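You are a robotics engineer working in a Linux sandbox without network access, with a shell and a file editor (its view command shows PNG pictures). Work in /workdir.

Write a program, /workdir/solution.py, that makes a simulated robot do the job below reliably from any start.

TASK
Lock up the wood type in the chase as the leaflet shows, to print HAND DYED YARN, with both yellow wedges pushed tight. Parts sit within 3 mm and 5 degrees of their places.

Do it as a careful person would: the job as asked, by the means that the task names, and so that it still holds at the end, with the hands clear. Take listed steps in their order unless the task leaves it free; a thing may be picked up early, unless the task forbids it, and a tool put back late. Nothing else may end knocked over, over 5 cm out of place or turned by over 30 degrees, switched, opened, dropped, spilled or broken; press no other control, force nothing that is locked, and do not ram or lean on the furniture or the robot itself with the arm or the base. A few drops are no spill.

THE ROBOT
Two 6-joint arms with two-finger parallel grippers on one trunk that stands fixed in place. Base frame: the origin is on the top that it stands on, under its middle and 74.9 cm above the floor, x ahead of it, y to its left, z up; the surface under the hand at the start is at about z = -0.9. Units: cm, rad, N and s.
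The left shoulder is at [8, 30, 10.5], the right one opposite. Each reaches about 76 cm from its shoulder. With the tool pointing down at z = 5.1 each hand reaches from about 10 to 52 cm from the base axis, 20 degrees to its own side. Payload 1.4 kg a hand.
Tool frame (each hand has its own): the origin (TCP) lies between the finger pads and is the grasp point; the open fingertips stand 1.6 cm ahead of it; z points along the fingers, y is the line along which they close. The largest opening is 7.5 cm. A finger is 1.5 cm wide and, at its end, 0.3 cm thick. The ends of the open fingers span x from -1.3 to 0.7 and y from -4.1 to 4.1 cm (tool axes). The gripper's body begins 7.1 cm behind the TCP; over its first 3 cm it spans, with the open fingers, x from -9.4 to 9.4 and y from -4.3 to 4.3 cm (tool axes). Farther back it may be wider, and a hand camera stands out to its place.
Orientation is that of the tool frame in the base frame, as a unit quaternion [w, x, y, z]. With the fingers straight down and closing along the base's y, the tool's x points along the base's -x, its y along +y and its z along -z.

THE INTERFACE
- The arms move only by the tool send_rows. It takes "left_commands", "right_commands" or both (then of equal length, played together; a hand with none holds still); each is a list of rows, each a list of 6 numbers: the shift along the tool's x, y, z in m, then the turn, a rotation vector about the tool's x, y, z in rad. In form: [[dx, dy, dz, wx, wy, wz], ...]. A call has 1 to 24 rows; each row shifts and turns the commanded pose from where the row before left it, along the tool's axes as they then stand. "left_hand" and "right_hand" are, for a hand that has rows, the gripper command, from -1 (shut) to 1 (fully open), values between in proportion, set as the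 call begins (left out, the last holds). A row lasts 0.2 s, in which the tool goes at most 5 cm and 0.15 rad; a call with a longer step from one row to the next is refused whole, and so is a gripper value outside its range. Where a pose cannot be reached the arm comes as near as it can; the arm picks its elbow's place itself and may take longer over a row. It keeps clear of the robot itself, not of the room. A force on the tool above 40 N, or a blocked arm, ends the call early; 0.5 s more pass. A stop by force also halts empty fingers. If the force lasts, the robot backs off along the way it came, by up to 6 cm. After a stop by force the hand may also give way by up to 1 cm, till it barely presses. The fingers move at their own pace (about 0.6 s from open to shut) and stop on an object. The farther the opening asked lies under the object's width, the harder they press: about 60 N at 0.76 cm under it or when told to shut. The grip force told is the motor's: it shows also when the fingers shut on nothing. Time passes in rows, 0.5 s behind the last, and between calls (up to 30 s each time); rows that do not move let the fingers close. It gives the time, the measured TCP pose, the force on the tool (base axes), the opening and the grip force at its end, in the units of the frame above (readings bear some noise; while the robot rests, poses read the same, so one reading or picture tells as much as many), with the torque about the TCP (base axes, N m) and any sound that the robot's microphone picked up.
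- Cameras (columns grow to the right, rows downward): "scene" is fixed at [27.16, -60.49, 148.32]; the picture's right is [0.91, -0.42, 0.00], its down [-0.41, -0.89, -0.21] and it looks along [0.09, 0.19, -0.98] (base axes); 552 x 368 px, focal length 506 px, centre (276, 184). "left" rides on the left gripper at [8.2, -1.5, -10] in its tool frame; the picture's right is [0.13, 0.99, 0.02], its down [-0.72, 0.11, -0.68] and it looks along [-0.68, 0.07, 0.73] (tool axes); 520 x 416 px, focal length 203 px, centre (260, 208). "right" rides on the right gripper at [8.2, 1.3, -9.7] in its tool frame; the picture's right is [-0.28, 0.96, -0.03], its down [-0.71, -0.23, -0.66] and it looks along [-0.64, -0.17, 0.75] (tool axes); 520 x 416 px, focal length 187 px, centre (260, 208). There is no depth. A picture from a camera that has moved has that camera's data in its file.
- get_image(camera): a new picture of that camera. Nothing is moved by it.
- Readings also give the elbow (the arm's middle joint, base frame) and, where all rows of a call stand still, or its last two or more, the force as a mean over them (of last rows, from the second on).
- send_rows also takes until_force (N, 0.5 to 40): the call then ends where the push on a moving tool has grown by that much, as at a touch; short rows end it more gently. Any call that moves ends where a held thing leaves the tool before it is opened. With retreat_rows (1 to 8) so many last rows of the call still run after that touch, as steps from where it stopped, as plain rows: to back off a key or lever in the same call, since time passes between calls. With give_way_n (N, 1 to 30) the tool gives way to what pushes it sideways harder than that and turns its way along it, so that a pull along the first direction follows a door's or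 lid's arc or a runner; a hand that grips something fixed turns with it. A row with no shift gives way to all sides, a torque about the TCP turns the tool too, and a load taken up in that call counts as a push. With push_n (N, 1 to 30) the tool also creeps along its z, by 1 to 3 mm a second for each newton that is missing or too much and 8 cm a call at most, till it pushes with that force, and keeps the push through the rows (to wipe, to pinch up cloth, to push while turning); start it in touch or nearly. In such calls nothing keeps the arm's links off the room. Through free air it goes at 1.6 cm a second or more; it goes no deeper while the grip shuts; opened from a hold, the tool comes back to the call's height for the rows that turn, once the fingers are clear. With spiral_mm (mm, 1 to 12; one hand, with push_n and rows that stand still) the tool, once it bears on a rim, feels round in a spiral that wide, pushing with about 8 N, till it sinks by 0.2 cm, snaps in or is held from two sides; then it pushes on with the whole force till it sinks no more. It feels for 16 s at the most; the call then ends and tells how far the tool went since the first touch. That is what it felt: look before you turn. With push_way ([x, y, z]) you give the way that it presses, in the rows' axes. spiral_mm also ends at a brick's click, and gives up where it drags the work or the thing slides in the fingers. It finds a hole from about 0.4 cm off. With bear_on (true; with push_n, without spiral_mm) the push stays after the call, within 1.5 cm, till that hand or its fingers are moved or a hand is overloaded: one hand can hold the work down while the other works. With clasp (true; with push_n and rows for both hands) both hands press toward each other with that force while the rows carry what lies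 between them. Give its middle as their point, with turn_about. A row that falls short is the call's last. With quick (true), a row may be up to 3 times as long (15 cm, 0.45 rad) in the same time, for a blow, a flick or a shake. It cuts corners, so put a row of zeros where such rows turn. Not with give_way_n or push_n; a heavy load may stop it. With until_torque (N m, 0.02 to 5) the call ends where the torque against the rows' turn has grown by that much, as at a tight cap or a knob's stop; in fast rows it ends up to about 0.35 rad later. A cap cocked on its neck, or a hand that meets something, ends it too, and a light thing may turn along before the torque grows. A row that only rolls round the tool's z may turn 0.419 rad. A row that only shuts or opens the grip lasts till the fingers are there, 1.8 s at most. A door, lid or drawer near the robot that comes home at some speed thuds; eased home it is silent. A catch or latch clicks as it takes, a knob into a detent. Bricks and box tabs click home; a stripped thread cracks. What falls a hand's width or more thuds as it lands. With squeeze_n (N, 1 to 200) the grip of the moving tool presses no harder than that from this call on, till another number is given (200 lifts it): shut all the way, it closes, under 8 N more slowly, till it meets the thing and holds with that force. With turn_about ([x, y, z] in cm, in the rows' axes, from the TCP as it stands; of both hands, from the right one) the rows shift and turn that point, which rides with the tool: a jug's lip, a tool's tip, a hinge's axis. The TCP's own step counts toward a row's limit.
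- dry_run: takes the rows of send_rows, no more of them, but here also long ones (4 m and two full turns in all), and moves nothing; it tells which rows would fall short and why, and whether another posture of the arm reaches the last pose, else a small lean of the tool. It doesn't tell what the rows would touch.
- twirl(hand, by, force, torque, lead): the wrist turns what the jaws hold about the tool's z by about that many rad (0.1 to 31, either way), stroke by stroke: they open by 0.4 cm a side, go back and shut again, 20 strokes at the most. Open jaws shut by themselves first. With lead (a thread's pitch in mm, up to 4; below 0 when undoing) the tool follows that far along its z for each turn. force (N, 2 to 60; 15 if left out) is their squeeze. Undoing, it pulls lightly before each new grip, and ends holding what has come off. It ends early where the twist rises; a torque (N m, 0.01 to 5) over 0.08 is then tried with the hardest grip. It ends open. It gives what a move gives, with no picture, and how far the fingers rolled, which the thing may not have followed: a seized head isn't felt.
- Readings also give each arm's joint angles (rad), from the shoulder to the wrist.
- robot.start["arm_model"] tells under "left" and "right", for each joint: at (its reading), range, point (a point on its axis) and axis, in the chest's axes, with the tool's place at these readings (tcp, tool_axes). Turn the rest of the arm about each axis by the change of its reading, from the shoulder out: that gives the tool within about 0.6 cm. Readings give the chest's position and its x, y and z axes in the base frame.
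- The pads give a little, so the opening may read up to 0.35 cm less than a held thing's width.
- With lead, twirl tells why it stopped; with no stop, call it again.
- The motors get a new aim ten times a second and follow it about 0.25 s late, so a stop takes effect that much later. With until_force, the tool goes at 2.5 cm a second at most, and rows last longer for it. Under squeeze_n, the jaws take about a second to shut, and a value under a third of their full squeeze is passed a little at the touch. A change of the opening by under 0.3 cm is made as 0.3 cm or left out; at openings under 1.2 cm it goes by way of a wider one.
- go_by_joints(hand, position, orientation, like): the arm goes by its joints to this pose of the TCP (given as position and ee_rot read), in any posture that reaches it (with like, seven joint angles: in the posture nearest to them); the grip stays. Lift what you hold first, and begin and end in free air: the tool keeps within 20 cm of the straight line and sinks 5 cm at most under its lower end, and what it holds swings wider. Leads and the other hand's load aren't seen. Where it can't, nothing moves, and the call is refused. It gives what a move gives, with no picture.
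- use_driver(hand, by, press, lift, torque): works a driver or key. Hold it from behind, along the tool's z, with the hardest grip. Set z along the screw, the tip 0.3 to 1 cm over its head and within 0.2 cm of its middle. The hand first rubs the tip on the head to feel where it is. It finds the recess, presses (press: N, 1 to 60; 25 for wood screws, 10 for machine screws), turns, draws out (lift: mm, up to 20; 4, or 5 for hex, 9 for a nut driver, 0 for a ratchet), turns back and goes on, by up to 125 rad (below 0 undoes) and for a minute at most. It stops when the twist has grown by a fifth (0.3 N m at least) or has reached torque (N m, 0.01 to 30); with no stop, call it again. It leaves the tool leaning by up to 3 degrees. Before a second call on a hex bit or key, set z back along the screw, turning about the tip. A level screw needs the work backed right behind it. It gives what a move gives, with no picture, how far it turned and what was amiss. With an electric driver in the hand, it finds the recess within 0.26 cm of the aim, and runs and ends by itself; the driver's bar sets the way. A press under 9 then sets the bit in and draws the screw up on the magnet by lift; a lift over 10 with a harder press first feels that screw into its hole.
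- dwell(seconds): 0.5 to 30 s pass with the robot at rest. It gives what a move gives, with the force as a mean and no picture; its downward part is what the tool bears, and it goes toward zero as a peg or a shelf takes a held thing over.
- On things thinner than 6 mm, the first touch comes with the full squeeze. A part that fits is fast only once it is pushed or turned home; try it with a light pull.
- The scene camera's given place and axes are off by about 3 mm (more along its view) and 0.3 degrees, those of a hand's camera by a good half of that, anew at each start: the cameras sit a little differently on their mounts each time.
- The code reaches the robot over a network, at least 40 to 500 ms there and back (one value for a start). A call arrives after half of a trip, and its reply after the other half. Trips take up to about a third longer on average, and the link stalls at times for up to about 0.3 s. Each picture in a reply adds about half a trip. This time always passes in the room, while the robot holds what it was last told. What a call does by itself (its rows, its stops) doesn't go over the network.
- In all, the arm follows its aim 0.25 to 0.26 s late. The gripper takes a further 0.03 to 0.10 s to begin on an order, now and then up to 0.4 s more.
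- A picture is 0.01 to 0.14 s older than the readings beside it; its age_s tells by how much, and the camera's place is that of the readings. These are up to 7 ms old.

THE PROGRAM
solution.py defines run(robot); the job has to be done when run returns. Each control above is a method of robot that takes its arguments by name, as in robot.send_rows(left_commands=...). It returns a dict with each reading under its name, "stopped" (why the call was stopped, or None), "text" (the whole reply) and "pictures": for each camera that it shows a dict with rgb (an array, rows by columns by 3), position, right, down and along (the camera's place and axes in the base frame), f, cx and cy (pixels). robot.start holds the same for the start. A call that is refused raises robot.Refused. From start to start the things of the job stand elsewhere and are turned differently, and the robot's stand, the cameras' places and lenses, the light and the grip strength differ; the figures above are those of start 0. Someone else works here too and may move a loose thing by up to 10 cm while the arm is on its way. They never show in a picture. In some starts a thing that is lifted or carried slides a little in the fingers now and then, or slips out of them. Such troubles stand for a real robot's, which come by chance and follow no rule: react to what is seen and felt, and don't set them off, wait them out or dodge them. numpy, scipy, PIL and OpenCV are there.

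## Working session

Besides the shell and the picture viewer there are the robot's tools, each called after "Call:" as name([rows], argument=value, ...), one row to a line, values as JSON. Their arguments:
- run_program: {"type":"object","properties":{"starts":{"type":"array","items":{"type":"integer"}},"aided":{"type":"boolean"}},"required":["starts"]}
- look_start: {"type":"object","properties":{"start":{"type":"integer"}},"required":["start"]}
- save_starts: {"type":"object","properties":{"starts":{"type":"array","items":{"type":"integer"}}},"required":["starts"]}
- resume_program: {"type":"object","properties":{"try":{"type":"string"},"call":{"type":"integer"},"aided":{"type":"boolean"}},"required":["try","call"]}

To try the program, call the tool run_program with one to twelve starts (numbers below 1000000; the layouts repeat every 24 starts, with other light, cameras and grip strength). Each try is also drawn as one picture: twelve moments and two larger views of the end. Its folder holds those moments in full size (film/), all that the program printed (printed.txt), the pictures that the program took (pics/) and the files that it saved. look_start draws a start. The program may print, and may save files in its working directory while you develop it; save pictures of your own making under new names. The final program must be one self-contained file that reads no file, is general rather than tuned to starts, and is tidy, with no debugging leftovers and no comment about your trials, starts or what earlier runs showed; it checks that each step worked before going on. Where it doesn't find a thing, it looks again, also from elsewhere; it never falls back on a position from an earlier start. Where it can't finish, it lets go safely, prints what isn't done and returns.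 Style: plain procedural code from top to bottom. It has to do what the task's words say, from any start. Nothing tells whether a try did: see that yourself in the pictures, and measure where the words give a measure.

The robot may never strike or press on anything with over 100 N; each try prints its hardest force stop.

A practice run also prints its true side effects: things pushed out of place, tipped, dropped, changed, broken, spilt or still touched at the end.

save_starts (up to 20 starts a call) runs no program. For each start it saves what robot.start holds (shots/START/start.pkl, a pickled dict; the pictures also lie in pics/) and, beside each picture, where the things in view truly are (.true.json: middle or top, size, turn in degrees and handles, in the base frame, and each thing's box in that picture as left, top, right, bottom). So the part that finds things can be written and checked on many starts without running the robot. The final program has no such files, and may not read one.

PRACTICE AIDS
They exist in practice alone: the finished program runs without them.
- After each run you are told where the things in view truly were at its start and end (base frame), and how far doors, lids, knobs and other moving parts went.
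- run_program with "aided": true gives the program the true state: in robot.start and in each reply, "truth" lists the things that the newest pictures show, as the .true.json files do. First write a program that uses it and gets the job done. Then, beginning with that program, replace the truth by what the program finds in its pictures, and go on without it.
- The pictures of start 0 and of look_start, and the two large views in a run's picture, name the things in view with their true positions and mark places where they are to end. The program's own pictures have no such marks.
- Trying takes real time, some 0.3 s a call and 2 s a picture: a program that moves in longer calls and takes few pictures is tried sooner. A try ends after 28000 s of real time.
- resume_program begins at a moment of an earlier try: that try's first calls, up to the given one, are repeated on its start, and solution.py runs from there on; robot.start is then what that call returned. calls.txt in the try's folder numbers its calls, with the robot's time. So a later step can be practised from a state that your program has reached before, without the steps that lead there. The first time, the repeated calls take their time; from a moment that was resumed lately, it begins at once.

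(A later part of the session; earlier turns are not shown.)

```bash
cd /workdir && cat src/p5*.py src/p6*.py
```

```text
# ---------------------------------------------------------------- following known things

def sharpness(view, frame):
    """Pixels per cm on a level face at the frame's origin, in the direction in which they are fewest."""
    eye = (inverse(frame) @ camera_frame(view))[:3, 3] - [0, 0, 2]
    return view.f * eye[2] / (eye @ eye)


def edges_in_view(view, shape, frame, thing=None):
    """A shape's edge points in its own frame, and which of them exist and are not hidden by other things."""
    edges, eye = shape.edges, (inverse(frame) @ camera_frame(view))[:2, 3]
    heights = np.where(((eye - edges[:, :2]) * edges[:, 2:4]).sum(1) > 0, edges[:, 4], edges[:, 5])
    points = np.c_[edges[:, :2], np.nan_to_num(heights)]
    return points, ~np.isnan(heights) & unhidden(view, apply(frame, points), thing)


def measure_edges(view, thing, frame, reach):
    """Seeks each edge of a thing across its direction: the points, where they show, the normals and the weights."""
    points, shown = edges_in_view(view, thing.shape, frame, thing)
    points, edges = points[shown], thing.shape.edges[shown]
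    if len(points) < 5:
        return None
    to_camera, normals = inverse(camera_frame(view)) @ frame, np.c_[edges[:, 2:4], np.zeros(len(edges))]
    uv = pixels(view, to_camera, points)
    along = pixels(view, to_camera, points + np.cross([0, 0, 1], normals) * (0.25 - 0.17 * abs(edges[:, 6:7]))) - uv
    across = unit(along)[:, ::-1] * [1, -1]
    grain = ((pixels(view, to_camera, points + 0.01 * normals) - uv) * across).sum(1) * 100
    across, grain = across * np.sign(grain)[:, None], abs(grain)
    steps = spread(13, 0.5)
    cuts = np.mean([sample(view.image, (uv + k * along)[:, None] + across[:, None] * steps[:, None])
                    for k in (-1, -0.5, 0, 0.5, 1)], 0)
    change = np.gradient(np.exp(0.5 * cuts[..., :3]), axis=1)
    slope = np.where(edges[:, 6:7] > 0, change @ BRIGHTNESS, np.sqrt(abs((change @ CONTRAST * change).sum(-1))))
    near = steps / np.clip(reach * grain, 1.5, 12)[:, None]
    peak = (slope >= np.roll(slope, 1, 1)) & (slope > np.roll(slope, -1, 1)) & (abs(near) <= 1) & (slope > 0.003)
    rows, best = np.arange(len(uv)), (peak * slope * np.exp(-near ** 2)).argmax(1)
    before, at, after = (slope[rows, (best + k) % len(steps)] for k in (-1, 0, 1))
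    offset = steps[best] + 0.25 * (before - after) / np.minimum(before - 2 * at + after, -1e-9)
    good = peak[rows, best] & (grain > 2) & ((cuts[..., 3] > 0.99) | (abs(near) > 1.3)).all(1)
    if good.sum() < 8:
        return None
    weights = min(1, (12 if thing.kind == "chase" else 7) / good.sum()) / (0.3 + (grain * edges[:, 7]) ** 2)
    return points[good], (uv + across * offset[:, None])[good], across[good], weights[good]


def trial_states():
    """The states that are in doubt, and the estimate followed by a small change of each of them."""
    open_ = np.flatnonzero(np.diag(job.cov) > 0)
    return open_, np.vstack([job.x, job.x + 1e-5 * np.eye(len(job.x))[open_]])


def least_score(kind):
    return 0.4 if kind in GLYPHS or kind == "chase" else 0.33


def follow(view, thing, open_, trials):
    """The frame in which a known thing shows in a view, or None."""
    frame = shape_frame(thing)
    grain = sharpness(view, frame)
    if grain < (2.5 if thing.kind == "chase" else 3.2):
        return None
    points, shown = edges_in_view(view, thing.shape, frame, thing)
    to_camera = inverse(camera_frame(view, trials)) @ shape_frame(thing, trials)
    if (shown * sample(view.image, pixels(view, to_camera[0], points))[:, 3]).mean() < 0.1:
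        return None
    eye = inverse(to_camera[0])[:3, 3]
    rays = apply(inverse(to_camera[0]), to_camera[:, :3, 3]) - eye
    drift = (eye - rays * eye[2] / rays[:, 2:])[1:, :2] / 1e-5
    doubt = np.sqrt(np.trace(drift.T @ job.cov[np.ix_(open_, open_)] @ drift))
    turn_doubt = np.sqrt(job.cov[thing.slot[2], thing.slot[2]]) + 0.015 * doubt
    distance, angle = min(0.3 + 2 * doubt, 4), min(0.03 + 2 * turn_doubt, 0.6)
    flat = flatten(view, frame, thing.shape.top, abs(thing.shape.outline).max(0) + distance + 5)
    for extra in (0, 1):
        spot, score, share = best_match(flat, thing.shape, spots_around(thing.shape, 0, distance + extra, angle + 0.2 * extra), shown)
        if score > least_score(thing.kind) + 0.1 * extra or share < 0.6:
            break
    else:
        thing.misses += grain > 5 and share > 0.75
        return None
    if score < least_score(thing.kind) + 0.2 * extra * (share < 0.6) or share < min(0.6, (0.15 if thing.kind == "chase" else 0.35) + 0.4 * doubt):
        return None
    if length(spot[:2]) > 0.3 + 3 * doubt or abs(spot[2]) > 0.07 + 3 * turn_doubt:
        if share < 0.7 or grain < 5 or score < 0.55:
            thing.misses += grain > 5 and share > 0.75
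            return None
        loosen(thing, length(spot[:2]), abs(spot[2]))
    thing.score, thing.misses, thing.seen = score, 0, job.looks
    return frame @ at_spot(spot)


def correct(view, matches):
    """The filter's update from things with the frames in which they show."""
    open_, trials = trial_states()
    prior, cov = job.x[open_], job.cov[np.ix_(open_, open_)]
    from_room = inverse(camera_frame(view, trials))
    varied = [from_room @ shape_frame(thing, trials) for thing, _ in matches]
    gain = cov
    for round_, reach in enumerate((0.3, 0.25, 0.2)):
        sets, slopes = [], []
        for (thing, frame), to_camera in zip(matches, varied):
            wide = 1 + (thing.kind == "chase") * (2 - round_) * 25 * np.sqrt(cov[SIZE, SIZE])
            found = measure_edges(view, thing, shape_frame(thing) if round_ else frame, reach * wide)
            if found:
                across = (pixels(view, to_camera, found[0]) * found[2]).sum(-1)
                slopes.append((across[1:] - across[0]).T / 1e-5)
                sets.append((thing, *found))
        if not sets:
            break
        slopes, weights = np.vstack(slopes), np.concatenate([found[4] for found in sets])
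        for step in range(4):
            from_room = inverse(camera_frame(view))
            misfit = np.concatenate([((pixels(view, from_room @ shape_frame(thing), points) - uv) * across).sum(1)
                                     for thing, points, uv, across, _ in sets])
            usual = 1e3 if round_ == step == 0 else max(1, 2 * np.median(abs(misfit)))
            weighed = slopes.T * weights / (1 + (misfit / usual) ** 2)
            gain = np.linalg.solve(np.eye(len(cov)) + cov @ (weighed @ slopes), cov)
            job.x[open_] = prior + gain @ (weighed @ (slopes @ (job.x[open_] - prior) - misfit))
        view.misfit = np.median(abs(misfit))  # dev
    job.cov[np.ix_(open_, open_)] = (gain + gain.T) / 2


def take_in(view):
    """Finds the known things in a view and learns from them."""
    job.looks += 1
    for thing in job.things:
        loosen(thing, 0.012, 0.012 / length(thing.shape.outline).max())
    for letters in (True, False):
        open_, trials = trial_states()
        matches = [(thing, follow(view, thing, open_, trials)) for thing in job.things
                   if (thing.kind in GLYPHS) == letters and not thing.holder]
        correct(view, [(thing, frame) for thing, frame in matches if frame is not None])
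    view.frame = camera_frame(view)


def look(arm):
    view = new_view(job.robot.get_image(camera=arm.name)["pictures"][arm.name], arm)
    take_in(view)
    return view


def check_hold(view, thing):
    """Sees whether a held part has slid down in the fingers."""
    tool, frame = tool_frame(thing.holder), thing_frame(thing)
    drop, along, swing = lattice(np.arange(-0.5, 1.8, 0.07), spread(0.3, 0.1), spread(0.24, 0.03)).T
    pivot = tool @ shift(*TIP[0])
    frames = pivot @ spin(1, swing) @ inverse(pivot) @ shift(*np.outer(tool[:2, 0], along), -drop) @ frame
    agree, count = wire_scores(view, wire_field(view, 0.8), thing.shape.wires, frames @ scaled(job.x[SIZE]))
    scores = agree / (count + 2) - 0.08 * np.tanh(abs(drop) / 0.3) - 0.3 * abs(along) - 0.4 * abs(swing)
    held = apply(inverse(frames) @ tool, TIP)[:, 0, 2] < thing.shape.top * job.x[SIZE] + 0.4
    slid = drop[np.where(held, scores, -9).argmax()]
    note("slid", slid, scores.max(), scores[abs(drop) < 0.15].max())
    if abs(slid) > 0.35:
        thing.grip = inverse(tool) @ shift(0, 0, -slid) @ frame


def note_joints(arm, q):
    """Takes new joint readings; the errors that belong to one posture fade with the way gone."""
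    keep = np.exp(-(length(q - arm.q) / 0.8) ** 0.7)
    job.x[arm.wobble] *= keep
    job.cov[arm.wobble] *= keep
    job.cov[:, arm.wobble] *= keep
    job.cov[arm.wobble, arm.wobble] += (1 - keep ** 2) * WOBBLE ** 2
    arm.q = q


FINGER_LINES = np.array([[[0.62, 0.24, 1.46], [0.6, 0.68, -0.9]], [[0.62, 0, 1.46], [0.6, 0, -0.9]],
                         [[-0.55, 0, 1.49], [-2.5, 0, -1]], [[0.62, 0, 1.46], [-0.55, 0, 1.49]],
                         [[0.62, 0, 1.46], [0.62, 0.24, 1.46]]])


def sight_fingers(arm, views):
    """Learns how a hand's camera sits on its bracket from where the fingertips show."""
    offsets = lattice(*[spread(0.5, 0.06)] * 3)
    scores = -0.25 * length(offsets) ** 2
    for view in views:
        lines = np.vstack([(FINGER_LINES + [0, view.gap / 2, 0]) * [1, side, 1] for side in (1, -1)])
        points = lines[:, :1] + (lines[:, 1:] - lines[:, :1]) * np.linspace(0.15, 0.85, 6)[:, None]
        uv = pixels(view, inverse(arm.mount), (points + offsets[:, None, None]).reshape(-1, 3)).reshape(-1, 10, 6, 2)
        doubled = -(unit(uv[0, :, -1] - uv[0, :, 0]) @ [1, 1j]) ** 2
        field = sample(edge_field(view.image), uv).mean(2)
        agree = field[..., 2] * doubled.real + field[..., 3] * doubled.imag
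        scores += agree @ np.tile([1, 0.3, 1, 0.6, 0.6], 2) / 7 / len(views)
    open_, trials = trial_states()
    tip = np.array([[0, 0, 1.0]])
    shows = (apply(arm.mount @ inverse(arm.mount @ nudged(trials[:, arm.bracket])), tip) - tip)[:, 0]
    slopes, cov = (shows[1:] - shows[0]).T / 1e-5, job.cov[np.ix_(open_, open_)]
    gain = cov @ slopes.T @ np.linalg.inv(slopes @ cov @ slopes.T + np.diag([0.06, 0.04, 0.08]) ** 2)
    job.x[open_] += gain @ (offsets[scores.argmax()] - shows[0])
    job.cov[np.ix_(open_, open_)] -= gain @ slopes @ cov


# ---------------------------------------------------------------- room to move

LOWEST = np.array([-2.583, -1.536, 0.4, -1.536, -1.536, -2.059])
HIGHEST = np.array([2.583, 2.059, 3.054, 1.536, 1.536, 2.059])


def ball_chain(start, end, count):
    return np.linspace(start, end, count)


def finger_balls():
    """One finger, with its pad on y = 0, as balls (x, y, z, radius)."""
    rows = []
    for z in (1.45, 1.0, 0.5, -0.1, -0.8, -1.7, -2.8, -4.0, -5.3):
        radius = np.interp(z, [-5.3, -0.9, 1.6], [1.0, 0.35, 0.14])
        back = np.interp(z, [-5.3, -4.3, -2.3, 1.6], [-9.0, -6.0, -3.6, -0.45])
        rows.append(ball_chain([back + radius, radius, z, radius], [0.7 - radius, radius, z, radius], 3 if z > 0.9 else 5))
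    return np.vstack(rows)


FINGER_BALLS = finger_balls()
SHUT_BALLS = np.vstack([FINGER_BALLS, FINGER_BALLS * [1, -1, 1, 1]])
LINK_BALLS = [np.c_[ball_chain([0, 0, 6], [0, 0, 26.4], 5), [3.5, 3.2, 3.2, 3.8, 5]],
              ball_chain([2, 0, 6, 4.5], [24.5, 0, 6, 4.5], 6),
              np.array([[0, 0, 0, 4], [4, 0, 0, 3.8], [7.3, 0, 0, 3.8], [5, 0, 4.5, 3.5]]),
              np.vstack([lattice([-7.4, -4.4, -1.4], [-2.8, 0, 2.8], [-9], [2.4]),
                         [[-4.4, 0, -13, 3.6], [2, 0, -12.5, 2], [5.2, 0, -12, 2]]])]
ROBOT_BOXES = [([-1.7, 0, 0], [1.3, 0, 70], 4.2), ([0, 0, 0], [0, 0, 4.3], 6.2)] + [
    ([6, y, 0], half, 4.65) for y in (30, -30) for half in ([2.2, 1.3, 12], [1, 7.5, 3.8])]


def other_arm(arm):
    return job.arms[arm is job.arms[0]]


def slack(q):
    """How far the joints are from their ends; negative beyond them and beyond reach."""
    return np.nan_to_num(np.minimum(q - LOWEST, HIGHEST - q).min(-1), nan=-1.0)


def load_balls(thing):
    """A part as balls in its own frame."""
    corners, radius = thing.shape.outline, 0.5
    rim = np.vstack([np.linspace(a, b, int(length(b - a) / 1.5) + 2)[1:] for a, b in zip(corners, np.roll(corners, 1, 0))])
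    return np.c_[rim - unit(rim) * 0.3, np.full((len(rim), 2), radius)] * job.x[SIZE]


def arm_balls(arm, frames, gap, load=None):
    """The middles (posture, ball, xyz) and radii of the balls that cover an arm with the given links."""
    groups = list(zip(frames, LINK_BALLS)) + [(frames[3] @ arm.mount, np.array([[0, 0, -1, 2.1]]))]
    groups += [(frames[3] @ shift(0, side * gap / 2), FINGER_BALLS * [1, side, 1, 1]) for side in (1, -1)]
    if load:
        groups.append((frames[3] @ inverse(tool_frame(arm)) @ thing_frame(load), load_balls(load)))
    return (np.concatenate([apply(frame, balls[:, :3]) for frame, balls in groups], -2),
            np.concatenate([balls[:, 3] for _, balls in groups]))


def room_around(points, radii, skip=()):
    """How far balls are from the table, the fixtures and the things, up to 3 cm."""
    radii = np.broadcast_to(radii, points.shape[:-1])
    bottom = points[..., 2] - radii
    room = np.minimum(bottom - job.x[LEVEL], 3)
    for planes in job.fixtures:
        near = bottom < 3 - planes[4, 3]
        room[near] = np.minimum(room[near], distance_to(planes, points[near]) - radii[near])
    low = bottom < job.x[LEVEL] + 7.5
    points, radii, least = points[low], radii[low], room[low]
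    for thing in job.things:
        if thing.holder is None and not any(thing is other for other in skip):
            reach = length(thing.shape.outline).max() * job.x[SIZE] + 3 + radii
            near = length(points[:, :2] - job.x[thing.slot[:2]]) < reach
            for planes in solids_of(thing) if near.any() else []:
                least[near] = np.minimum(least[near], distance_to(planes, points[near]) - radii[near])
    room[low] = least
    return room


def self_clearance(arm, q, gap):
    """For each of several postures, how far the arm is from where the robot would stop it to spare itself."""
    points, radii = arm_balls(arm, links(arm, q), gap)
    other = other_arm(arm)
    still = np.c_[arm_balls(other, links(other, other.parked), other.gap)][:28]
    room = (cdist(points.reshape(-1, 3), still[:, :3]) - still[:, 3]).min(1).reshape(len(q), -1) - 1
    for middle, half, rounding in ROBOT_BOXES:
        room = np.minimum(room, length(np.maximum(abs(points - middle) - half, 0)) - rounding)
    own = (length(points[:, 11:, None] - points[:, None, :5]) - radii[:5]).min(2) - radii[11:] - 0.8
    return np.minimum((room - radii)[:, 2:].min(1), own.min(1))


def clearance(arm, q, gap, skip=(), load=None):
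    """For each of several postures, how far the arm is from touching anything."""
    points, radii = arm_balls(arm, true_links(arm, q, job.x), gap, load)
    return np.minimum(room_around(points, radii, skip).min(1),
                      np.interp(self_clearance(arm, q, gap), [-9, -2, -1.6, 0, 0.3, 1.5], [-18, -1, 0.1, 0.25, 0.55, 3]))


# ---------------------------------------------------------------- moving

FRICTION_LAG = np.radians([0.3, 0.82, 0.57, 0.6, 0.5, 0.48])
STIFFNESS = np.array([8000, 8000, 8000, 3000, 1000, 1000])  # N cm / rad
TIP = np.array([[0, 0, 1.3]])


def step_sizes(tools):
    """Between successive tool frames: the shifts and the turns along the tool's axes."""
    steps = inverse(tools[:-1]) @ tools[1:]
    return steps[:, :3, 3], Rotation.from_matrix(steps[:, :3, :3]).as_rotvec()


def take_readings(reply):
    for arm in job.arms:
        q = joint_readings(arm, reply)
        if abs(q - arm.q).max() > 1e-6:
            note_joints(arm, q)
        arm.gap = reply[arm.name + "_finger_gap"]


def send(arm, aims, gap=None, **options):
    """Sends joint aims as rows."""
    aims = np.vstack([arm.aim, np.clip(aims, LOWEST - [0, 0, 0.1, 0, 0, 0] + 0.005, HIGHEST - 0.005)])
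    shifts, turns = step_sizes(links(arm, aims)[3])
    pieces = 1 + np.maximum(length(shifts) / 4.6, length(turns) / 0.14).astype(int)
    aims = np.vstack([arm.aim] + [np.linspace(a, b, n + 1)[1:] for a, b, n in zip(aims, aims[1:], pieces)])
    shifts, turns = step_sizes(links(arm, aims)[3])
    rows = np.c_[shifts / 100, turns]
    if gap is not None:
        options[arm.name + "_hand"] = float(np.clip(gap / 3.75 - 1, -1, 1))
    for part in np.array_split(np.arange(len(rows)), (len(rows) + 23) // 24):
        try:
            reply = job.robot.send_rows(**{arm.name + "_commands": rows[part].tolist()}, **options)
        except job.robot.Refused as refusal:
            raise Trouble(f"a move was refused: {refusal}") from None
        take_readings(reply)
        arm.aim = aims[part[-1] + 1]
        if reply["stopped"] or "out of reach" in reply["text"]:
            job.failed.append(true_links(arm, aims[-1], job.x)[3])
            arm.aim, arm.adrift = arm.q, True
            raise Trouble(reply["stopped"] or "the arm fell short")


def leverage(arm, q, force):
    """By how much the soft joints have to be led for the fingertips to press with a force (x, y, z)."""
    tips = apply(links(arm, np.vstack([q, q + 1e-4 * np.eye(6)]))[3], TIP)[:, 0]
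    return (tips[1:] - tips[0]) / 1e-4 @ force / STIFFNESS


def drive(arm, path, pace=3.5, gap=None, touching=False, force=(0, 0, 0)):
    """Goes along a path of joint readings at pace cm a row. Each joint is led by its friction's lag."""
    path = np.vstack([arm.q, path])
    shifts, turns = step_sizes(links(arm, path)[3])
    way = np.r_[0, np.cumsum(np.maximum(length(shifts), length(turns) * 28) + 1e-9)]
    count = int(way[-1] / pace) + (4 if way[-1] > 1 else 2)
    speeds = np.minimum(np.minimum(np.arange(count) + 1, count - np.arange(count)), 4)
    q = np.transpose([np.interp(np.cumsum(speeds) / speeds.sum() * way[-1], way, joint) for joint in path.T])
    aims, heading, last = [], np.zeros(6), arm.q
    for row in q:
        moves = abs(row - last) > 0.001
        heading, last = np.where(moves, np.sign(row - last), heading), np.where(moves, row, last)
        aims.append(row + arm.bias + FRICTION_LAG * heading + leverage(arm, row, force))
    send(arm, aims + aims[-1:] * 3 + [q[-1] + arm.bias], gap)
    if not touching:
        arm.bias = np.clip(arm.bias + 0.5 * (q[-1] - arm.q) * abs(heading), -0.009, 0.009)


def set_gap(arm, gap, **options):
    if abs(gap - arm.gap) > 0.25:
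        send(arm, [arm.aim] * 3, gap, **options)


def leg(arm, a, b):
    """Postures from a to b; where it can, the tool changes height evenly and only turns about the upright."""
    t = np.linspace(0, 1, int(length(b - a) / 0.04) + 3)[:, None]
    plain = a + t * (b - a)
    start, end = links(arm, np.array([a, b]) * [0, 1, 1, 1, 1, 1])[3]
    rest = Rotation.from_matrix((spin(2, a[5] - b[5]) @ end @ inverse(start))[:3, :3]).as_rotvec()
    tools = spin(2, (b[5] - a[5]) * t[:, 0])
    tools[:, :3, :3] = tools[:, :3, :3] @ Rotation.from_rotvec(t * rest).as_matrix() @ start[:3, :3]
    tools[:, :3, 3] = start[:3, 3] + t * (end - start)[:3, 3]
    level = solve_joints(arm, tools) + plain * [1, 0, 0, 0, 0, 0]
    smooth = abs(np.diff(np.vstack([a, level, b]), axis=0)).max() < 0.15
    return level if smooth and slack(level).min() >= min(0.02, slack(a), slack(b)) - 0.01 else plain


def route(arm, goal, gap):
    """A clear path to the goal, straight or by way of other postures; None if there is none."""
    need = min(1.2, clearance(arm, np.array([arm.q, goal]), gap, load=arm.held).min() - 0.25)

    def clear(path):
        return clearance(arm, path[::4], gap, load=arm.held).min() > need < clearance(arm, path, gap, load=arm.held).min()

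    direct = leg(arm, arm.q, goal)
    if clear(direct):
        return direct
    tools = links(arm, job.chance.choice(direct, 500))[3]
    tools[:, :3, 3] += job.chance.uniform([-18, -18, 0], [18, 18, 14], (500, 3)) * job.chance.random((500, 1))
    tucked = job.chance.choice(direct, 200)
    tucked[:, 1:4] = job.chance.uniform([-1.0, 1.5, 1.0], [0.0, 2.4, 1.5], (200, 3))
    stops = np.vstack([solve_joints(arm, tools), tucked, job.chance.choice(job.postures, 300)])
    cost = length(stops - arm.q) + length(stops - goal) + (np.arange(1000) >= 500) * bool(arm.held)
    stops = stops[np.argsort(cost + job.chance.random(1000) * 0.3)]
    stops = stops[slack(stops) > 0.03]
    stops = stops[clearance(arm, stops, gap, load=arm.held) > 2.5]
    trees = [arm.q[None]], [goal[None]]
    for stop in stops[np.unique((np.linspace(0, 1, 100, endpoint=False) ** 2 * len(stops)).astype(int))[:len(stops)]]:
        reached = []
        for tree in trees:
            for path in [tree[0]] + sorted(tree[1:], key=lambda path: length(path[-1] - stop) + len(path) / 60)[:2]:
                onward = leg(arm, path[-1], stop)
                if clear(onward):
                    tree.append(np.vstack([path, onward]))
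                    reached.append(tree[-1])
                    break
        if len(reached) == 2:
            return np.vstack([reached[0], reached[1][::-1]])
    return None


def travel(arm, goal, gap=None):
    """Takes an arm through free air to a posture, after putting the other arm out of the way."""
    if other_arm(arm).at_work:
        park(other_arm(arm))
    path = route(arm, goal, max(arm.gap, gap or 0)) if slack(goal) >= 0 else None
    if path is None:
        raise Trouble("there is no clear way for the arm")
    arm.at_work = True
    arm.bias *= np.exp(-length(goal - arm.q))
    drive(arm, path, 2.5 if arm.held else 3.5, gap)


def park(arm):
    """Raises an arm, turned away from the other one as far as there is room."""
    postures = lattice(arm.side * np.array([0.7, 0.4, 0.1, -0.3]), [-0.4, -0.1], [1.2], [1.3], [0], [0])
    for goal in postures[clearance(arm, postures, arm.gap) > 2.5]:
        path = route(arm, goal, arm.gap)
        if path is not None:
            drive(arm, path)
            break
    arm.at_work, arm.parked = False, arm.q


def park_both():
    for arm in sorted(job.arms, key=lambda arm: not arm.at_work):
        for _ in range(3):
            try:
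                recover(arm)
                park(arm)
                break
            except Trouble:
                continue


def recover(arm):
    """After a stop, lifts the hand a little and makes its commanded pose known again."""
    for lift in (3, 1.5, 5, 0.5) if arm.adrift else ():
        goal = reachable(arm, shift(0, 0, lift) @ tool_frame(arm))
        goal = np.clip(arm.q if np.isnan(goal).any() else goal, LOWEST + 0.05, HIGHEST - 0.05)
        tool = links(arm, goal)[3]
        try:
            reply = job.robot.go_by_joints(hand=arm.name, position=tool[:3, 3].tolist(),
                                           orientation=np.roll(Rotation.from_matrix(tool[:3, :3]).as_quat(), 1).tolist())
        except job.robot.Refused:
            continue
        take_readings(reply)
        arm.adrift = bool(reply["stopped"])
        arm.aim = arm.q if arm.adrift else goal
        if not arm.adrift:
            return


def reachable(arm, tools):
    """Joint readings for tool frames; a tool that is out of reach is leant outward about its tip."""
    q = joints_for(arm, tools)
    tip = shift(*np.moveaxis(apply(tools, np.array([[0, 0, 1.0]]))[..., 0, :], -1, 0))
    tip = tip @ spin(2, np.arctan2(tip[..., 1, 3] - arm.base[1, 3], tip[..., 0, 3] - arm.base[0, 3]))
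    for lean in np.arange(0.02, 0.4, 0.03):
        short = slack(q) < 0.02
        if not short.any():
            break
        q = np.where(short[..., None], joints_for(arm, tip @ spin(1, -lean) @ inverse(tip) @ tools), q)
    return q


def glide(arm, tools, pace=0.7, within=None, force=(0, 0, 0)):
    """Moves the tool straight through the given frames: either, in free air, until it is within so many cm of
    the last one, or once, to touch something. Returns what is left of the way."""
    stops = reachable(arm, np.reshape(tools, (-1, 4, 4)))
    if slack(stops).min() < 0:
        raise Trouble("a pose is out of reach")
    drive(arm, np.vstack([leg(arm, a, b) for a, b in zip([arm.q, *stops], stops)]), pace, None, within is None, force)
    for tries_left in range(5, -1, -1):
        aim, now = links(arm, np.array([stops[-1], arm.q]))[3]
        left = (aim - now)[:3, 3]
        if within is None or not tries_left or length(left * [1, 1, 0.6]) < within or length(left) > 1.5:
            return left
        drive(arm, stops[-1:], pace)
```

```bash
cd /workdir && cat src/p7*.py
```

```text
# ---------------------------------------------------------------- finding the leaflet and the chase

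def leaflet_pairs(margin):
    """Pairs of points on and beside the leaflet, of which the first is the whiter."""
    panels = [(u, v) for u in (0.135, 0.375, 0.615, 0.855) for v in (0.43, 0.725)] + [(0.255, 0.16), (0.735, 0.16)] * 2
    pairs = [[(u + side, v), (u, v)] for u, v in panels for side in (0.105, -0.105)]
    du, dv = margin / LEAFLET_WIDTH, margin / LEAFLET_HEIGHT
    pairs += [[(t, dv), (t, -dv)] for t in np.linspace(0.05, 0.95, 10)]
    for t in np.linspace(0.05, 0.95, 5):
        pairs += [[(du, t), (-du, t)], [(1 - du, t), (1 + du, t)], [(0.5 + t / 2, 1 - dv), (0.5 + t / 2, 1 + dv)]]
    u, v = np.reshape(pairs, (-1, 2)).T
    return apply(spin(0, -LEAFLET_LEAN), np.c_[(u - 0.5) * LEAFLET_WIDTH, 0 * u, v * LEAFLET_HEIGHT])


def chase_pairs(margin):
    """Pairs of points beside and on the chase, of which the first is the brighter."""
    pairs = []
    for edge in edge_points(rectangle(*OUTSIDE), 2.5, 0, 0, 0, 0):
        pairs += [[edge[:2] + margin * edge[2:4], edge[:2] - depth * edge[2:4]] for depth in (margin, 5)]
    pairs += [[(x, 10.2), (x + 7 * np.sign(x), 10.2)] for x in (-2.6, -2.2, -1.3, -0.5, 0.5, 1.3, 2.2, 2.6)]
    return np.c_[np.reshape(pairs, (-1, 2)), np.full(2 * len(pairs), 1.3)]


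def soften(view):
    return Record(frame=view.frame, f=view.f, centre=view.centre, image=cv2.GaussianBlur(view.image, (0, 0), 1.3))


def pair_scores(views, channel, points, poses):
    """How clearly the pairs differ in one colour, for each pose (x, y, yaw, size)."""
    frames = shift(0, 0, job.x[LEVEL]) @ at_spot(poses) @ scaled(poses[:, 3])
    scores = 0
    for view in views:
        values = sample(view.image, pixels(view, inverse(view.frame) @ frames, points))
        bright, dark = values[:, ::2], values[:, 1::2]
        seen = np.minimum(bright[..., 3], dark[..., 3]) > 0.99
        scores = scores + (seen * np.tanh((bright[..., channel] - dark[..., channel]) / 0.35)).mean(1)
    return scores


def refine_pose(views, channel, pairs, starts, margin):
    """Climbs from each start to the pose at which the pairs differ most, and returns the best."""
    found = []
    for pose in starts:
        for step in (1, 1, 0.6, 0.6, 0.3, 0.3, 0.15, 0.1):
            poses = pose + lattice(*[[-1, 0, 1]] * 4) * [1, 1, 0.05, 0.04] * step
            poses[:, 3] = np.clip(poses[:, 3], 0.88, 1.14)
            scores = pair_scores(views, channel, pairs(max(margin, step)), poses)
            pose = poses[scores.argmax()]
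        found.append((scores.max(), pose))
    return max(found, key=lambda entry: entry[0])[1]


def seek_pose(views, channel, pairs, middle, reach):
    best = []
    for yaw in np.radians(np.arange(0, 360, 7.5)):
        poses = lattice(middle[0] + spread(reach[0], 2), middle[1] + spread(reach[1], 2), [yaw], [1])
        scores = pair_scores(views, channel, pairs(1.3), poses)
        best.append((scores.max(), poses[scores.argmax()]))
    best.sort(key=lambda entry: -entry[0])
    return refine_pose(views, channel, pairs, [pose for _, pose in best[:10]], 0.5)


FEET = [rectangle(7.4, 20.4) + [6, 30], rectangle(7.4, 20.4) + [6, -30], rectangle(9, 9)]


def set_fixtures(margin):
    """The solids that stay where they are: the leaflet with its prop, and the robot's feet."""
    width, height = LEAFLET_WIDTH * job.leaflet[3] + 3 * margin, LEAFLET_HEIGHT * job.leaflet[3] + 2 * margin
    depth = height * np.sin(LEAFLET_LEAN) + 1
    board = prism(rectangle(width, depth) + [0, depth / 2], -1, height * np.cos(LEAFLET_LEAN))
    board[0] = [0, -np.cos(LEAFLET_LEAN), np.sin(LEAFLET_LEAN), -margin]
    feet = [prism(foot, -1, 2.1) for foot in FEET]
    job.fixtures = np.array([board @ inverse(shift(0, 0, job.x[LEVEL]) @ at_spot(job.leaflet))] + feet)


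# ---------------------------------------------------------------- finding the parts

def mosaic(views, top):
    """The edges and colours of several views on one level plane, and the frame of its first pixel."""
    nadirs = np.round(apply(inverse(table_frame()), np.array([view.frame[:3, 3] for view in views]))[:, :2]).astype(int)
    corner, side = nadirs.min(0) - 30, 60 * GRAIN + 1
    total = np.zeros((*(np.ptp(nadirs, axis=0)[::-1] * GRAIN + side), 6), np.float32)
    aside = np.linspace(-30, 30, side) ** 2
    for view, nadir in zip(views, nadirs):
        flat = flatten(view, table_frame() @ shift(*nadir), top, 30)
        height = flat.eye[2] - top
        weight = np.clip((view.f * height / (height ** 2 + aside + aside[:, None]) - 2.7) / 4, 0, 1)
        column, row = (nadir - nadirs.min(0)) * GRAIN
        total[row:row + side, column:column + side] += np.dstack([flat.field[..., 2:], flat.image]) * flat.free * weight[..., None]
    return total[..., :2] / (total[..., 5:] + 0.03), total[..., 2:5] / (total[..., 5:] + 1e-6), table_frame() @ shift(*corner)


def proposals(field, bonus, shapes):
    """The spots in a mosaic at which the top face of one of the shapes fits, best first."""
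    radius = max(length(shape.outline).max() for shape in shapes)
    half = int(radius * GRAIN) + 1
    field = cv2.GaussianBlur(field, (0, 0), 0.8)
    best, best_yaw = np.zeros((2, field.shape[0] - 2 * half, field.shape[1] - 2 * half), np.float32)
    for shape in shapes:
        edges = shape.edges[shape.edges[:, 5] > 0]
        for yaw in np.linspace(0, shape.period, int(shape.period * radius / 0.55), endpoint=False):
            points, normals = (edges[:, [0, 2]] + 1j * edges[:, [1, 3]]).T * np.exp(1j * yaw)
            kernel = np.zeros((2 * half + 1, 2 * half + 1, 2), np.float32)
            np.add.at(kernel, tuple(np.round(np.array([points.imag, points.real]) * GRAIN + half).astype(int)),
                      np.c_[(normals ** 2).real, (normals ** 2).imag] / len(edges))
            scores = cv2.matchTemplate(field, kernel, cv2.TM_CCORR)
            best_yaw[scores > best] = yaw
            best = np.maximum(best, scores)
    best += bonus[half:-half, half:-half] * (best > 0.05)
    rows, columns = np.nonzero((best == cv2.dilate(best, np.ones((21, 21)))) & (best > 0.14))
    spots = np.c_[(columns + half) / GRAIN, (rows + half) / GRAIN, best_yaw[rows, columns]]
    return spots[np.argsort(-best[rows, columns])]


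def mean_colour(view, to_camera, points):
    values = sample(view.image, pixels(view, to_camera, points))
    return values[:, 3] @ values[:, :3] / (values[:, 3].sum() + 1e-9)


def tint_misfit(kind, colour, around):
    low, high = TINTS["letter" if kind in GLYPHS else kind.split()[0]]
    tint = np.r_[colour[0], -np.diff(colour), (colour - around) @ [[1, 1], [0, 0], [0, -1]]]
    return min(0.7 * abs(tint - np.clip(tint, low, high)).sum(), 0.08 if colour[1] > -0.1 else 0.25)


def close_ups(views, frame, shape):
    """The views that show the surroundings of a frame, flattened, latest first."""
    flats = []
    for view in views[::-1]:
        grain = sharpness(view, frame)
        if grain > 3 and sample(view.image, pixels(view, inverse(view.frame) @ frame, shape.face))[:, 3].mean() > 0.45:
            flat = flatten(view, frame, shape.top, abs(shape.outline).max(0) + 5)
            flat.view, flat.weight = view, min(grain / 4 - 0.6, 1.3)
            flats.append(flat)
    return flats[:3] + sorted(flats[3:], key=lambda flat: -flat.weight)[:4]


def second_opinion(flat, kind, spot, score):
    """What to add to a match's score. A stick's edges end, unlike those of the table or of a patch of light.
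    A letter stands on a block, which is yellower than its face."""
    shape = SHAPES[kind]
    if kind in FAMILIES[1]:
        return min(0.65 * score - match_scores(flat, shape, spot_of(at_spot(spot) @ shift([-6, 6])))[0].max(), 0)
    if kind not in GLYPHS:
        return 0
    sides = np.repeat([0.22, -0.22], len(shape.edges))
    edges = np.tile(shape.edges, (2, 1))
    points = apply(at_spot(spot), np.c_[edges[:, :2] + sides[:, None] * edges[:, 2:4], 0 * sides])
    yellow = sample(flat.image, points[:, :2] * GRAIN + flat.half) @ [1, 0, -1, 0]
    block = match_scores(flat, shape.block, spot[None])[0][0]
    return 0.15 * min(unit(yellow - yellow.mean()) @ unit(sides) - 0.5, 0.25) + 0.3 * min(block - 0.35, 0.1)


def evidence(flats, kind, spot):
    """How well the close-ups show a part near a spot. The latest alone may decide, as it may be new there."""
    shape, frame, results = SHAPES[kind], flats[0].frame, []
    ring = np.c_[shape.edges[:, :2] + 2 * shape.edges[:, 2:4], np.ones(len(shape.edges))]
    for flat in flats:
        found, score, share = best_match(flat, shape, spot[None], edges_in_view(flat.view, shape, frame @ at_spot(spot))[1])
        to_camera = inverse(flat.view.frame) @ frame @ at_spot(found)
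        results.append([max(2 * share - 0.9, 0) * flat.weight, score + second_opinion(flat, kind, found, score), *found,
                        *mean_colour(flat.view, to_camera, shape.face), *mean_colour(flat.view, to_camera, ring)])
    weights, values = np.array(results)[:, 0] + 1e-9, np.array(results)[:, 1:]
    latest = np.clip(2.2 - np.cumsum(weights) + weights, 0, weights)
    if latest @ values[:, 0] / 2.2 - 0.15 > weights @ values[:, 0] / weights.sum():
        weights = latest
    mean = weights @ values / weights.sum()
    return Record(kind=kind, spot=spot_of(frame @ at_spot(mean[1:4])), weight=weights.sum(),
                  score=mean[0] * weights.sum() / (weights.sum() + 0.05) - tint_misfit(kind, mean[4:7], mean[7:]))


def identify(flats, kinds):
    """Which of the kinds the close-ups show best, and by how much it leads the next kind or way round."""
    guesses = []
    for kind in kinds:
        shape = SHAPES[kind]
        radius = length(shape.outline).max()
        for turn in np.arange(0, shape.period - 1, np.pi if radius > 4 else np.pi / 2):
            spots = lattice(spread(0.24 * radius, 0.33), spread(0.2 * radius, 0.28), turn + spread(0.9 / radius, 0.46 / radius))
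            total = sum(flat.weight * np.multiply(*match_scores(flat, shape, spots)) for flat in flats)
            guesses.append((total.max(), kind, spots[total.argmax()]))
    guesses.sort(key=lambda guess: -guess[0])
    best, second, *_ = sorted((evidence(flats, kind, spot) for _, kind, spot in guesses[:5]), key=lambda find: -find.score)
    best.lead, best.outline = best.score - second.score, footprint(best.kind, best.spot)
    return best


def footprint(kind, spot, margin=0):
    outline = SHAPES[kind].outline * job.x[SIZE]
    outline = outline + margin * (outward(outline) + np.roll(outward(outline), 1, 0))
    return apply(at_spot(spot), np.c_[outline, np.zeros(4)])[:, :2]


def overlap(first, second, share=0.2):
    """Whether more than a share of one of two four-sided outlines lies in the other."""
    if (first.min(0) > second.max(0)).any() or (second.min(0) > first.max(0)).any():
        return False
    u, v = lattice(*[np.linspace(0.04, 0.96, 13)] * 2).T
    blend = np.c_[(1 - u) * (1 - v), u * (1 - v), u * v, (1 - u) * v]
    return any((((blend @ a)[:, None] - b) * outward(b) @ [1, 1] < 0).all(1).mean() > share
               for a, b in ((first, second), (second, first)))


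def discover(views, kinds, known):
    """The parts of these kinds that the views show beside the known things, best first."""
    field, colours, frame = mosaic(views, np.mean([SHAPES[kind].top for kind in kinds]))
    warmth = cv2.GaussianBlur(colours[..., 1] - colours[..., 2], (0, 0), 0.6 * GRAIN)
    bonus = np.clip(cv2.morphologyEx(warmth, cv2.MORPH_TOPHAT, np.ones((6 * GRAIN, 6 * GRAIN))) - 0.04, 0, 0.13) * ("wedge" in kinds)
    taken = [footprint(thing.kind, job.x[thing.slot[:3]]) for thing in known] + FEET + job.phantoms
    frames = frame @ at_spot(proposals(field, bonus, [SHAPES[kind] for kind in kinds])[:300])
    frames = [near for near in frames[distance_to(job.fixtures[0], frames[:, :3, 3]) > -0.5]
              if not any(overlap(footprint(kinds[0], spot_of(near)), other) for other in taken)]
    finds = [identify(flats, kinds) for near in frames[:min(8 + 2 * len(views), 45)]
             if (flats := close_ups(views, near, SHAPES[kinds[0]]))]
    kept = []
    for find in sorted(finds, key=lambda find: -find.score):
        if not any(overlap(find.outline, other) for other in taken):
            # the shadow or the side of another thing can pass for a part
            find.score -= 0.1 * any(overlap(footprint(find.kind, find.spot, 0.5), other, 0.01) for other in taken)
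            taken += [find.outline] * int(find.score > 0.4)
            kept.append(find)
    return sorted(kept, key=lambda find: -find.score)


def discover_letters(view):
    """Adds the letters that a view shows for the first time, or more clearly as another letter."""
    sure = [thing for thing in job.things if thing.kind not in GLYPHS or thing.seen == job.looks and thing.score > 0.6]
    matches = []
    for find in discover([view], list(GLYPHS), sure):
        rivals = [thing for thing in job.things if overlap(find.outline, footprint(thing.kind, job.x[thing.slot[:3]]))]
        if find.score > 0.48 and all(find.score > thing.score + 0.02 for thing in rivals):
            for thing in rivals:
                forget(thing)
            thing = new_thing(find.kind, find.spot, 4, find.score)
            matches.append((thing, shape_frame(thing)))
    view.frame = None
    correct(view, matches)
    view.frame = camera_frame(view)


def go_over(views):
    """Learns from views once more, with what is known by now."""
    now = [arm.q for arm in job.arms]
    for view in views:
        note_joints(view.arm, view.q)
        view.frame = None
        take_in(view)
    for arm, q in zip(job.arms, now):
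        note_joints(arm, q)


def lacking(kind):
    return NEEDED.count(kind) - sum(thing.kind == kind for thing in job.things)


def take_stock(views, families=FAMILIES, but=None):
    """Adds the things that the views show beside the known ones. Returns the finds that want a closer look."""
    doubtful = []
    for kinds in families:
        faint = []
        for find in discover(views, kinds, [thing for thing in job.things if thing is not but]):
            wanted = lacking(find.kind) > 0
            sure = find.score > 0.55 and find.weight > 1.2 and find.lead > 0.04
            if find.score > (0.45 if wanted else 0.55 if find.kind in NEEDED else 0.37 if find.kind in GLYPHS else 0.45) and find.weight > 0.4:
                lay(new_thing(find.kind, find.spot, 0.3, find.score), find.spot)
                doubtful += [find] * (not sure and find.kind in NEEDED + ["O"])
            elif find.score > (0.3 if wanted else 0.4):
                faint.append(find)
        doubtful += faint[:2 * sum(lacking(kind) for kind in kinds if lacking(kind) > 0)]
    return sorted(doubtful, key=lambda find: -find.score)


# ---------------------------------------------------------------- looking about

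def random_postures():
    """Postures with the hand a little above the parts, to look from or to go by."""
    q = job.chance.uniform([-2.5, -0.6, 0.55, -1.3, -0.7, -1.95], [2.5, 1.5, 2.7, 0.45, 0.7, 1.95], (40000, 6))
    q[:, 3] += np.pi - q[:, 1] - q[:, 2]
    height = links(job.arms[0], q)[3][:, 2, 3]
    return q[(slack(q) > 0.05) & (height > 9) & (height < 28)]


def view_quality(arm, postures, points):
    """From 0 to about 1.5: how well the arm's camera would show each point from each posture."""
    cameras = true_links(arm, postures, job.x)[3] @ arm.mount
    free = sample(arm.window, pixels(arm.lens, inverse(cameras), points))[..., 0]
    rays = cameras[:, None, :3, 3] - points
    grain = arm.lens.f * rays[..., 2] / (rays ** 2).sum(-1)
    return free * np.interp(grain, [3.5, 7, 12], [0, 1, 1.5])


def look_from_best(choices):
    """Goes to the best posture that has a clear way and looks. choices holds (arm, postures, their worth)."""
    ranked = []
    for arm, postures, worth in choices:
        worth = worth * (arm.side * postures[:, 0] > -1.5) * (1 if arm.at_work else 0.6) / (1 + 0.08 * length(postures - arm.q))
        best = np.argsort(-worth)[:150]
        points, radii = arm_balls(arm, true_links(arm, postures[best], job.x), 7.5)
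        safe = (clearance(arm, postures[best], 7.5) > 2.5) & ((points[..., 2] - radii).min(1) > job.x[LEVEL] + 6.5)
        ranked += [(worth[i], arm, postures[i]) for i in best[safe] if worth[i] > 0]
    for _, arm, posture in sorted(ranked, key=lambda entry: -entry[0])[:18:3]:
        try:
            travel(arm, posture, None if arm.held else 7.5)
            return look(arm)
        except Trouble as trouble:
            note("look failed", trouble)
            recover(arm)
    return None


def look_closely(spot, views=()):
    """A close view of a spot, if there is one, from another side than the given views."""
    target = np.r_[spot[:2], job.x[LEVEL] + 2]
    earlier = np.reshape([view.frame[:3, 3] for view in views], (-1, 3))
    choices = []
    for arm in job.arms:
        eyes = (links(arm, job.postures)[3] @ arm.mount)[:, :3, 3]
        quality = view_quality(arm, job.postures, target + lattice([-3, 0, 3], [-3, 0, 3], [0])).mean(1)
        steep = unit(eyes - target)[:, 2]
        choices.append((arm, job.postures, quality * steep * cdist(eyes, earlier).min(1, initial=8)))
    return look_from_best(choices)


def scene_view():
    return new_view(job.robot.get_image(camera="scene")["pictures"]["scene"], None)


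def sweep(middle, radius):
    """Yields view after view of the table round a middle, each of what is least seen so far. Places at which the
    scene camera shows something come first."""
    scene = scene_view()
    colours = scene.image[..., :3]
    busy = length(cv2.GaussianBlur(colours, (0, 0), 1.5) - cv2.GaussianBlur(colours, (0, 0), 5))
    ground = lattice(spread(radius, radius / 14), spread(radius, radius / 14), [0])
    ground = ground[length(ground) <= radius] + [*middle, job.x[LEVEL] + 2]
    behind = (apply(inverse(at_spot(job.leaflet)), ground)[:, 1] > 0) & (distance_to(job.fixtures[0], ground) < 1)
    ground = ground[~behind & (cdist(ground[:, :2], [arm.base[:2, 3] for arm in job.arms]).min(1) < 80)]
    busy = sample(cv2.dilate(busy, np.ones((15, 15)))[..., None], pixels(scene, inverse(scene.frame), ground))[:, 0]
    unseen = np.interp(busy, [0.1, 0.25], [0.15, 1]) / (1 + (length(ground[:, :2] - middle) / (0.85 * radius)) ** 8)
    options = []
    for arm in job.arms:
        postures = job.postures[length(links(arm, job.postures)[3][:, :2, 3] - middle) < 45][:3500]
        options.append((arm, postures, view_quality(arm, postures, ground).clip(0, 1)))
    while view := look_from_best([(arm, postures, quality @ unseen) for arm, postures, quality in options]):
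        unseen = unseen * (1 - 0.8 * view_quality(view.arm, view.q[None], ground)[0].clip(0, 1))
        yield view


def begin(robot):
    job.robot, job.chance, job.looks = robot, np.random.default_rng(0), 0
    job.x, job.cov, job.things = np.zeros(0), np.zeros((0, 0)), []
    job.steps, job.failed, job.phantoms, job.last_seen = leaflet_steps(), [], [], {}
    new_states([-0.45, 1], [0.5, 0.05])
    job.arms = [new_arm("left", 1, robot.start), new_arm("right", -1, robot.start)]
    job.postures = random_postures()
    for arm in job.arms:
        arm.lens = new_view(robot.start["pictures"][arm.name], arm)
        arm.window = cv2.erode(arm.lens.image[..., 3], np.ones((31, 31)), borderValue=0)[..., None]


def label_score(views, pose):
    """How much redder than the wall beside it the chase's HEAD label would be."""
    frame = shift(0, 0, job.x[LEVEL]) @ at_spot(pose) @ scaled(pose[3])
    points = lattice([WALL_TOP], 10.2 + spread(1, 0.5), [-2.8, -2, 2, 2.8, -8, -6, 6, 8])[:, ::-1]
    values = np.reshape([sample(view.image, pixels(view, inverse(view.frame) @ frame, points)) for view in views], (-1, 5, 2, 4, 4))
    redness = np.median(values[..., 0] - values[..., 1], 3) @ [1, -1]
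    seen = values[..., 3].min((1, 2, 3)) > 0.99
    return np.tanh(redness.max(1) / 0.25) @ seen / (seen.sum() + 1)


def find_chase(views, middle, reach):
    """The chase's spot."""
    pose = seek_pose(views, 0, chase_pairs, middle, (reach, reach))
    poses = [refine_pose(views, 0, chase_pairs, [pose + [0, 0, k * np.pi / 2, 0]], 0.5) for k in range(4)]
    return max(poses, key=lambda pose: label_score(views, pose))[:3]


def survey():
    """Finds the leaflet, so as to keep clear of it, then the chase and the parts."""
    scenes = [soften(new_view(job.robot.start["pictures"]["scene"], None))]
    job.leaflet = seek_pose(scenes, 2, leaflet_pairs, (48, 0), (42, 74))
    set_fixtures(2)
    park_both()
    scenes.append(soften(scene_view()))
    job.leaflet = seek_pose(scenes, 2, leaflet_pairs, (48, 0), (42, 74))
    set_fixtures(2)
    middle = find_chase(scenes, (at_spot(job.leaflet) @ shift(0, -20))[:2, 3], 20)[:2]
    note("leaflet", job.leaflet, "chase", middle)
    views, round_trip = [], sweep(middle, 55)
    for view in islice(round_trip, 20):
        views.append(view)
        discover_letters(view)
    for arm in job.arms:
        sight_fingers(arm, [arm.lens] + [view for view in views if view.arm is arm])
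    go_over(views)
    soft = [soften(view) for view in views]
    job.leaflet = refine_pose(soft + scenes, 2, leaflet_pairs, [job.leaflet], 0.4)
    set_fixtures(0.5)
    job.chase = new_thing("chase", find_chase(soft + scenes, middle, 12), 0.3)
    note("leaflet", job.leaflet, "chase", job.x[job.chase.slot[:3]], job.x[:2])
    checked = []
    for attempt in range(5):
        for thing in job.things:
            if thing is not job.chase:
                forget(thing)
        doubtful = [find for find in take_stock(views) if all(length((find.spot - spot)[:2]) > 3 for spot in checked)]
        note("stock", len(views), [k for k in set(NEEDED) if lacking(k)], [(f.kind, f.spot[:2].round(), round(f.score, 2), round(f.weight, 1), round(f.lead, 2)) for f in doubtful])
        complete = all(lacking(kind) <= 0 for kind in NEEDED)
        go_over(views[-20:])
        if complete and not doubtful or attempt == 4:
            break
        for find in doubtful[:5]:
            checked.append(find.spot)
            for _ in range(2):
                views += filter(None, [look_closely(find.spot, views)])
        views += islice(round_trip, 0 if complete else 6)
    job.ground = np.vstack([job.x[thing.slot[:2]] for thing in job.things] + FEET)
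    note("things", *[f"{t.kind}:{t.score:.2f}" for t in job.things])
```

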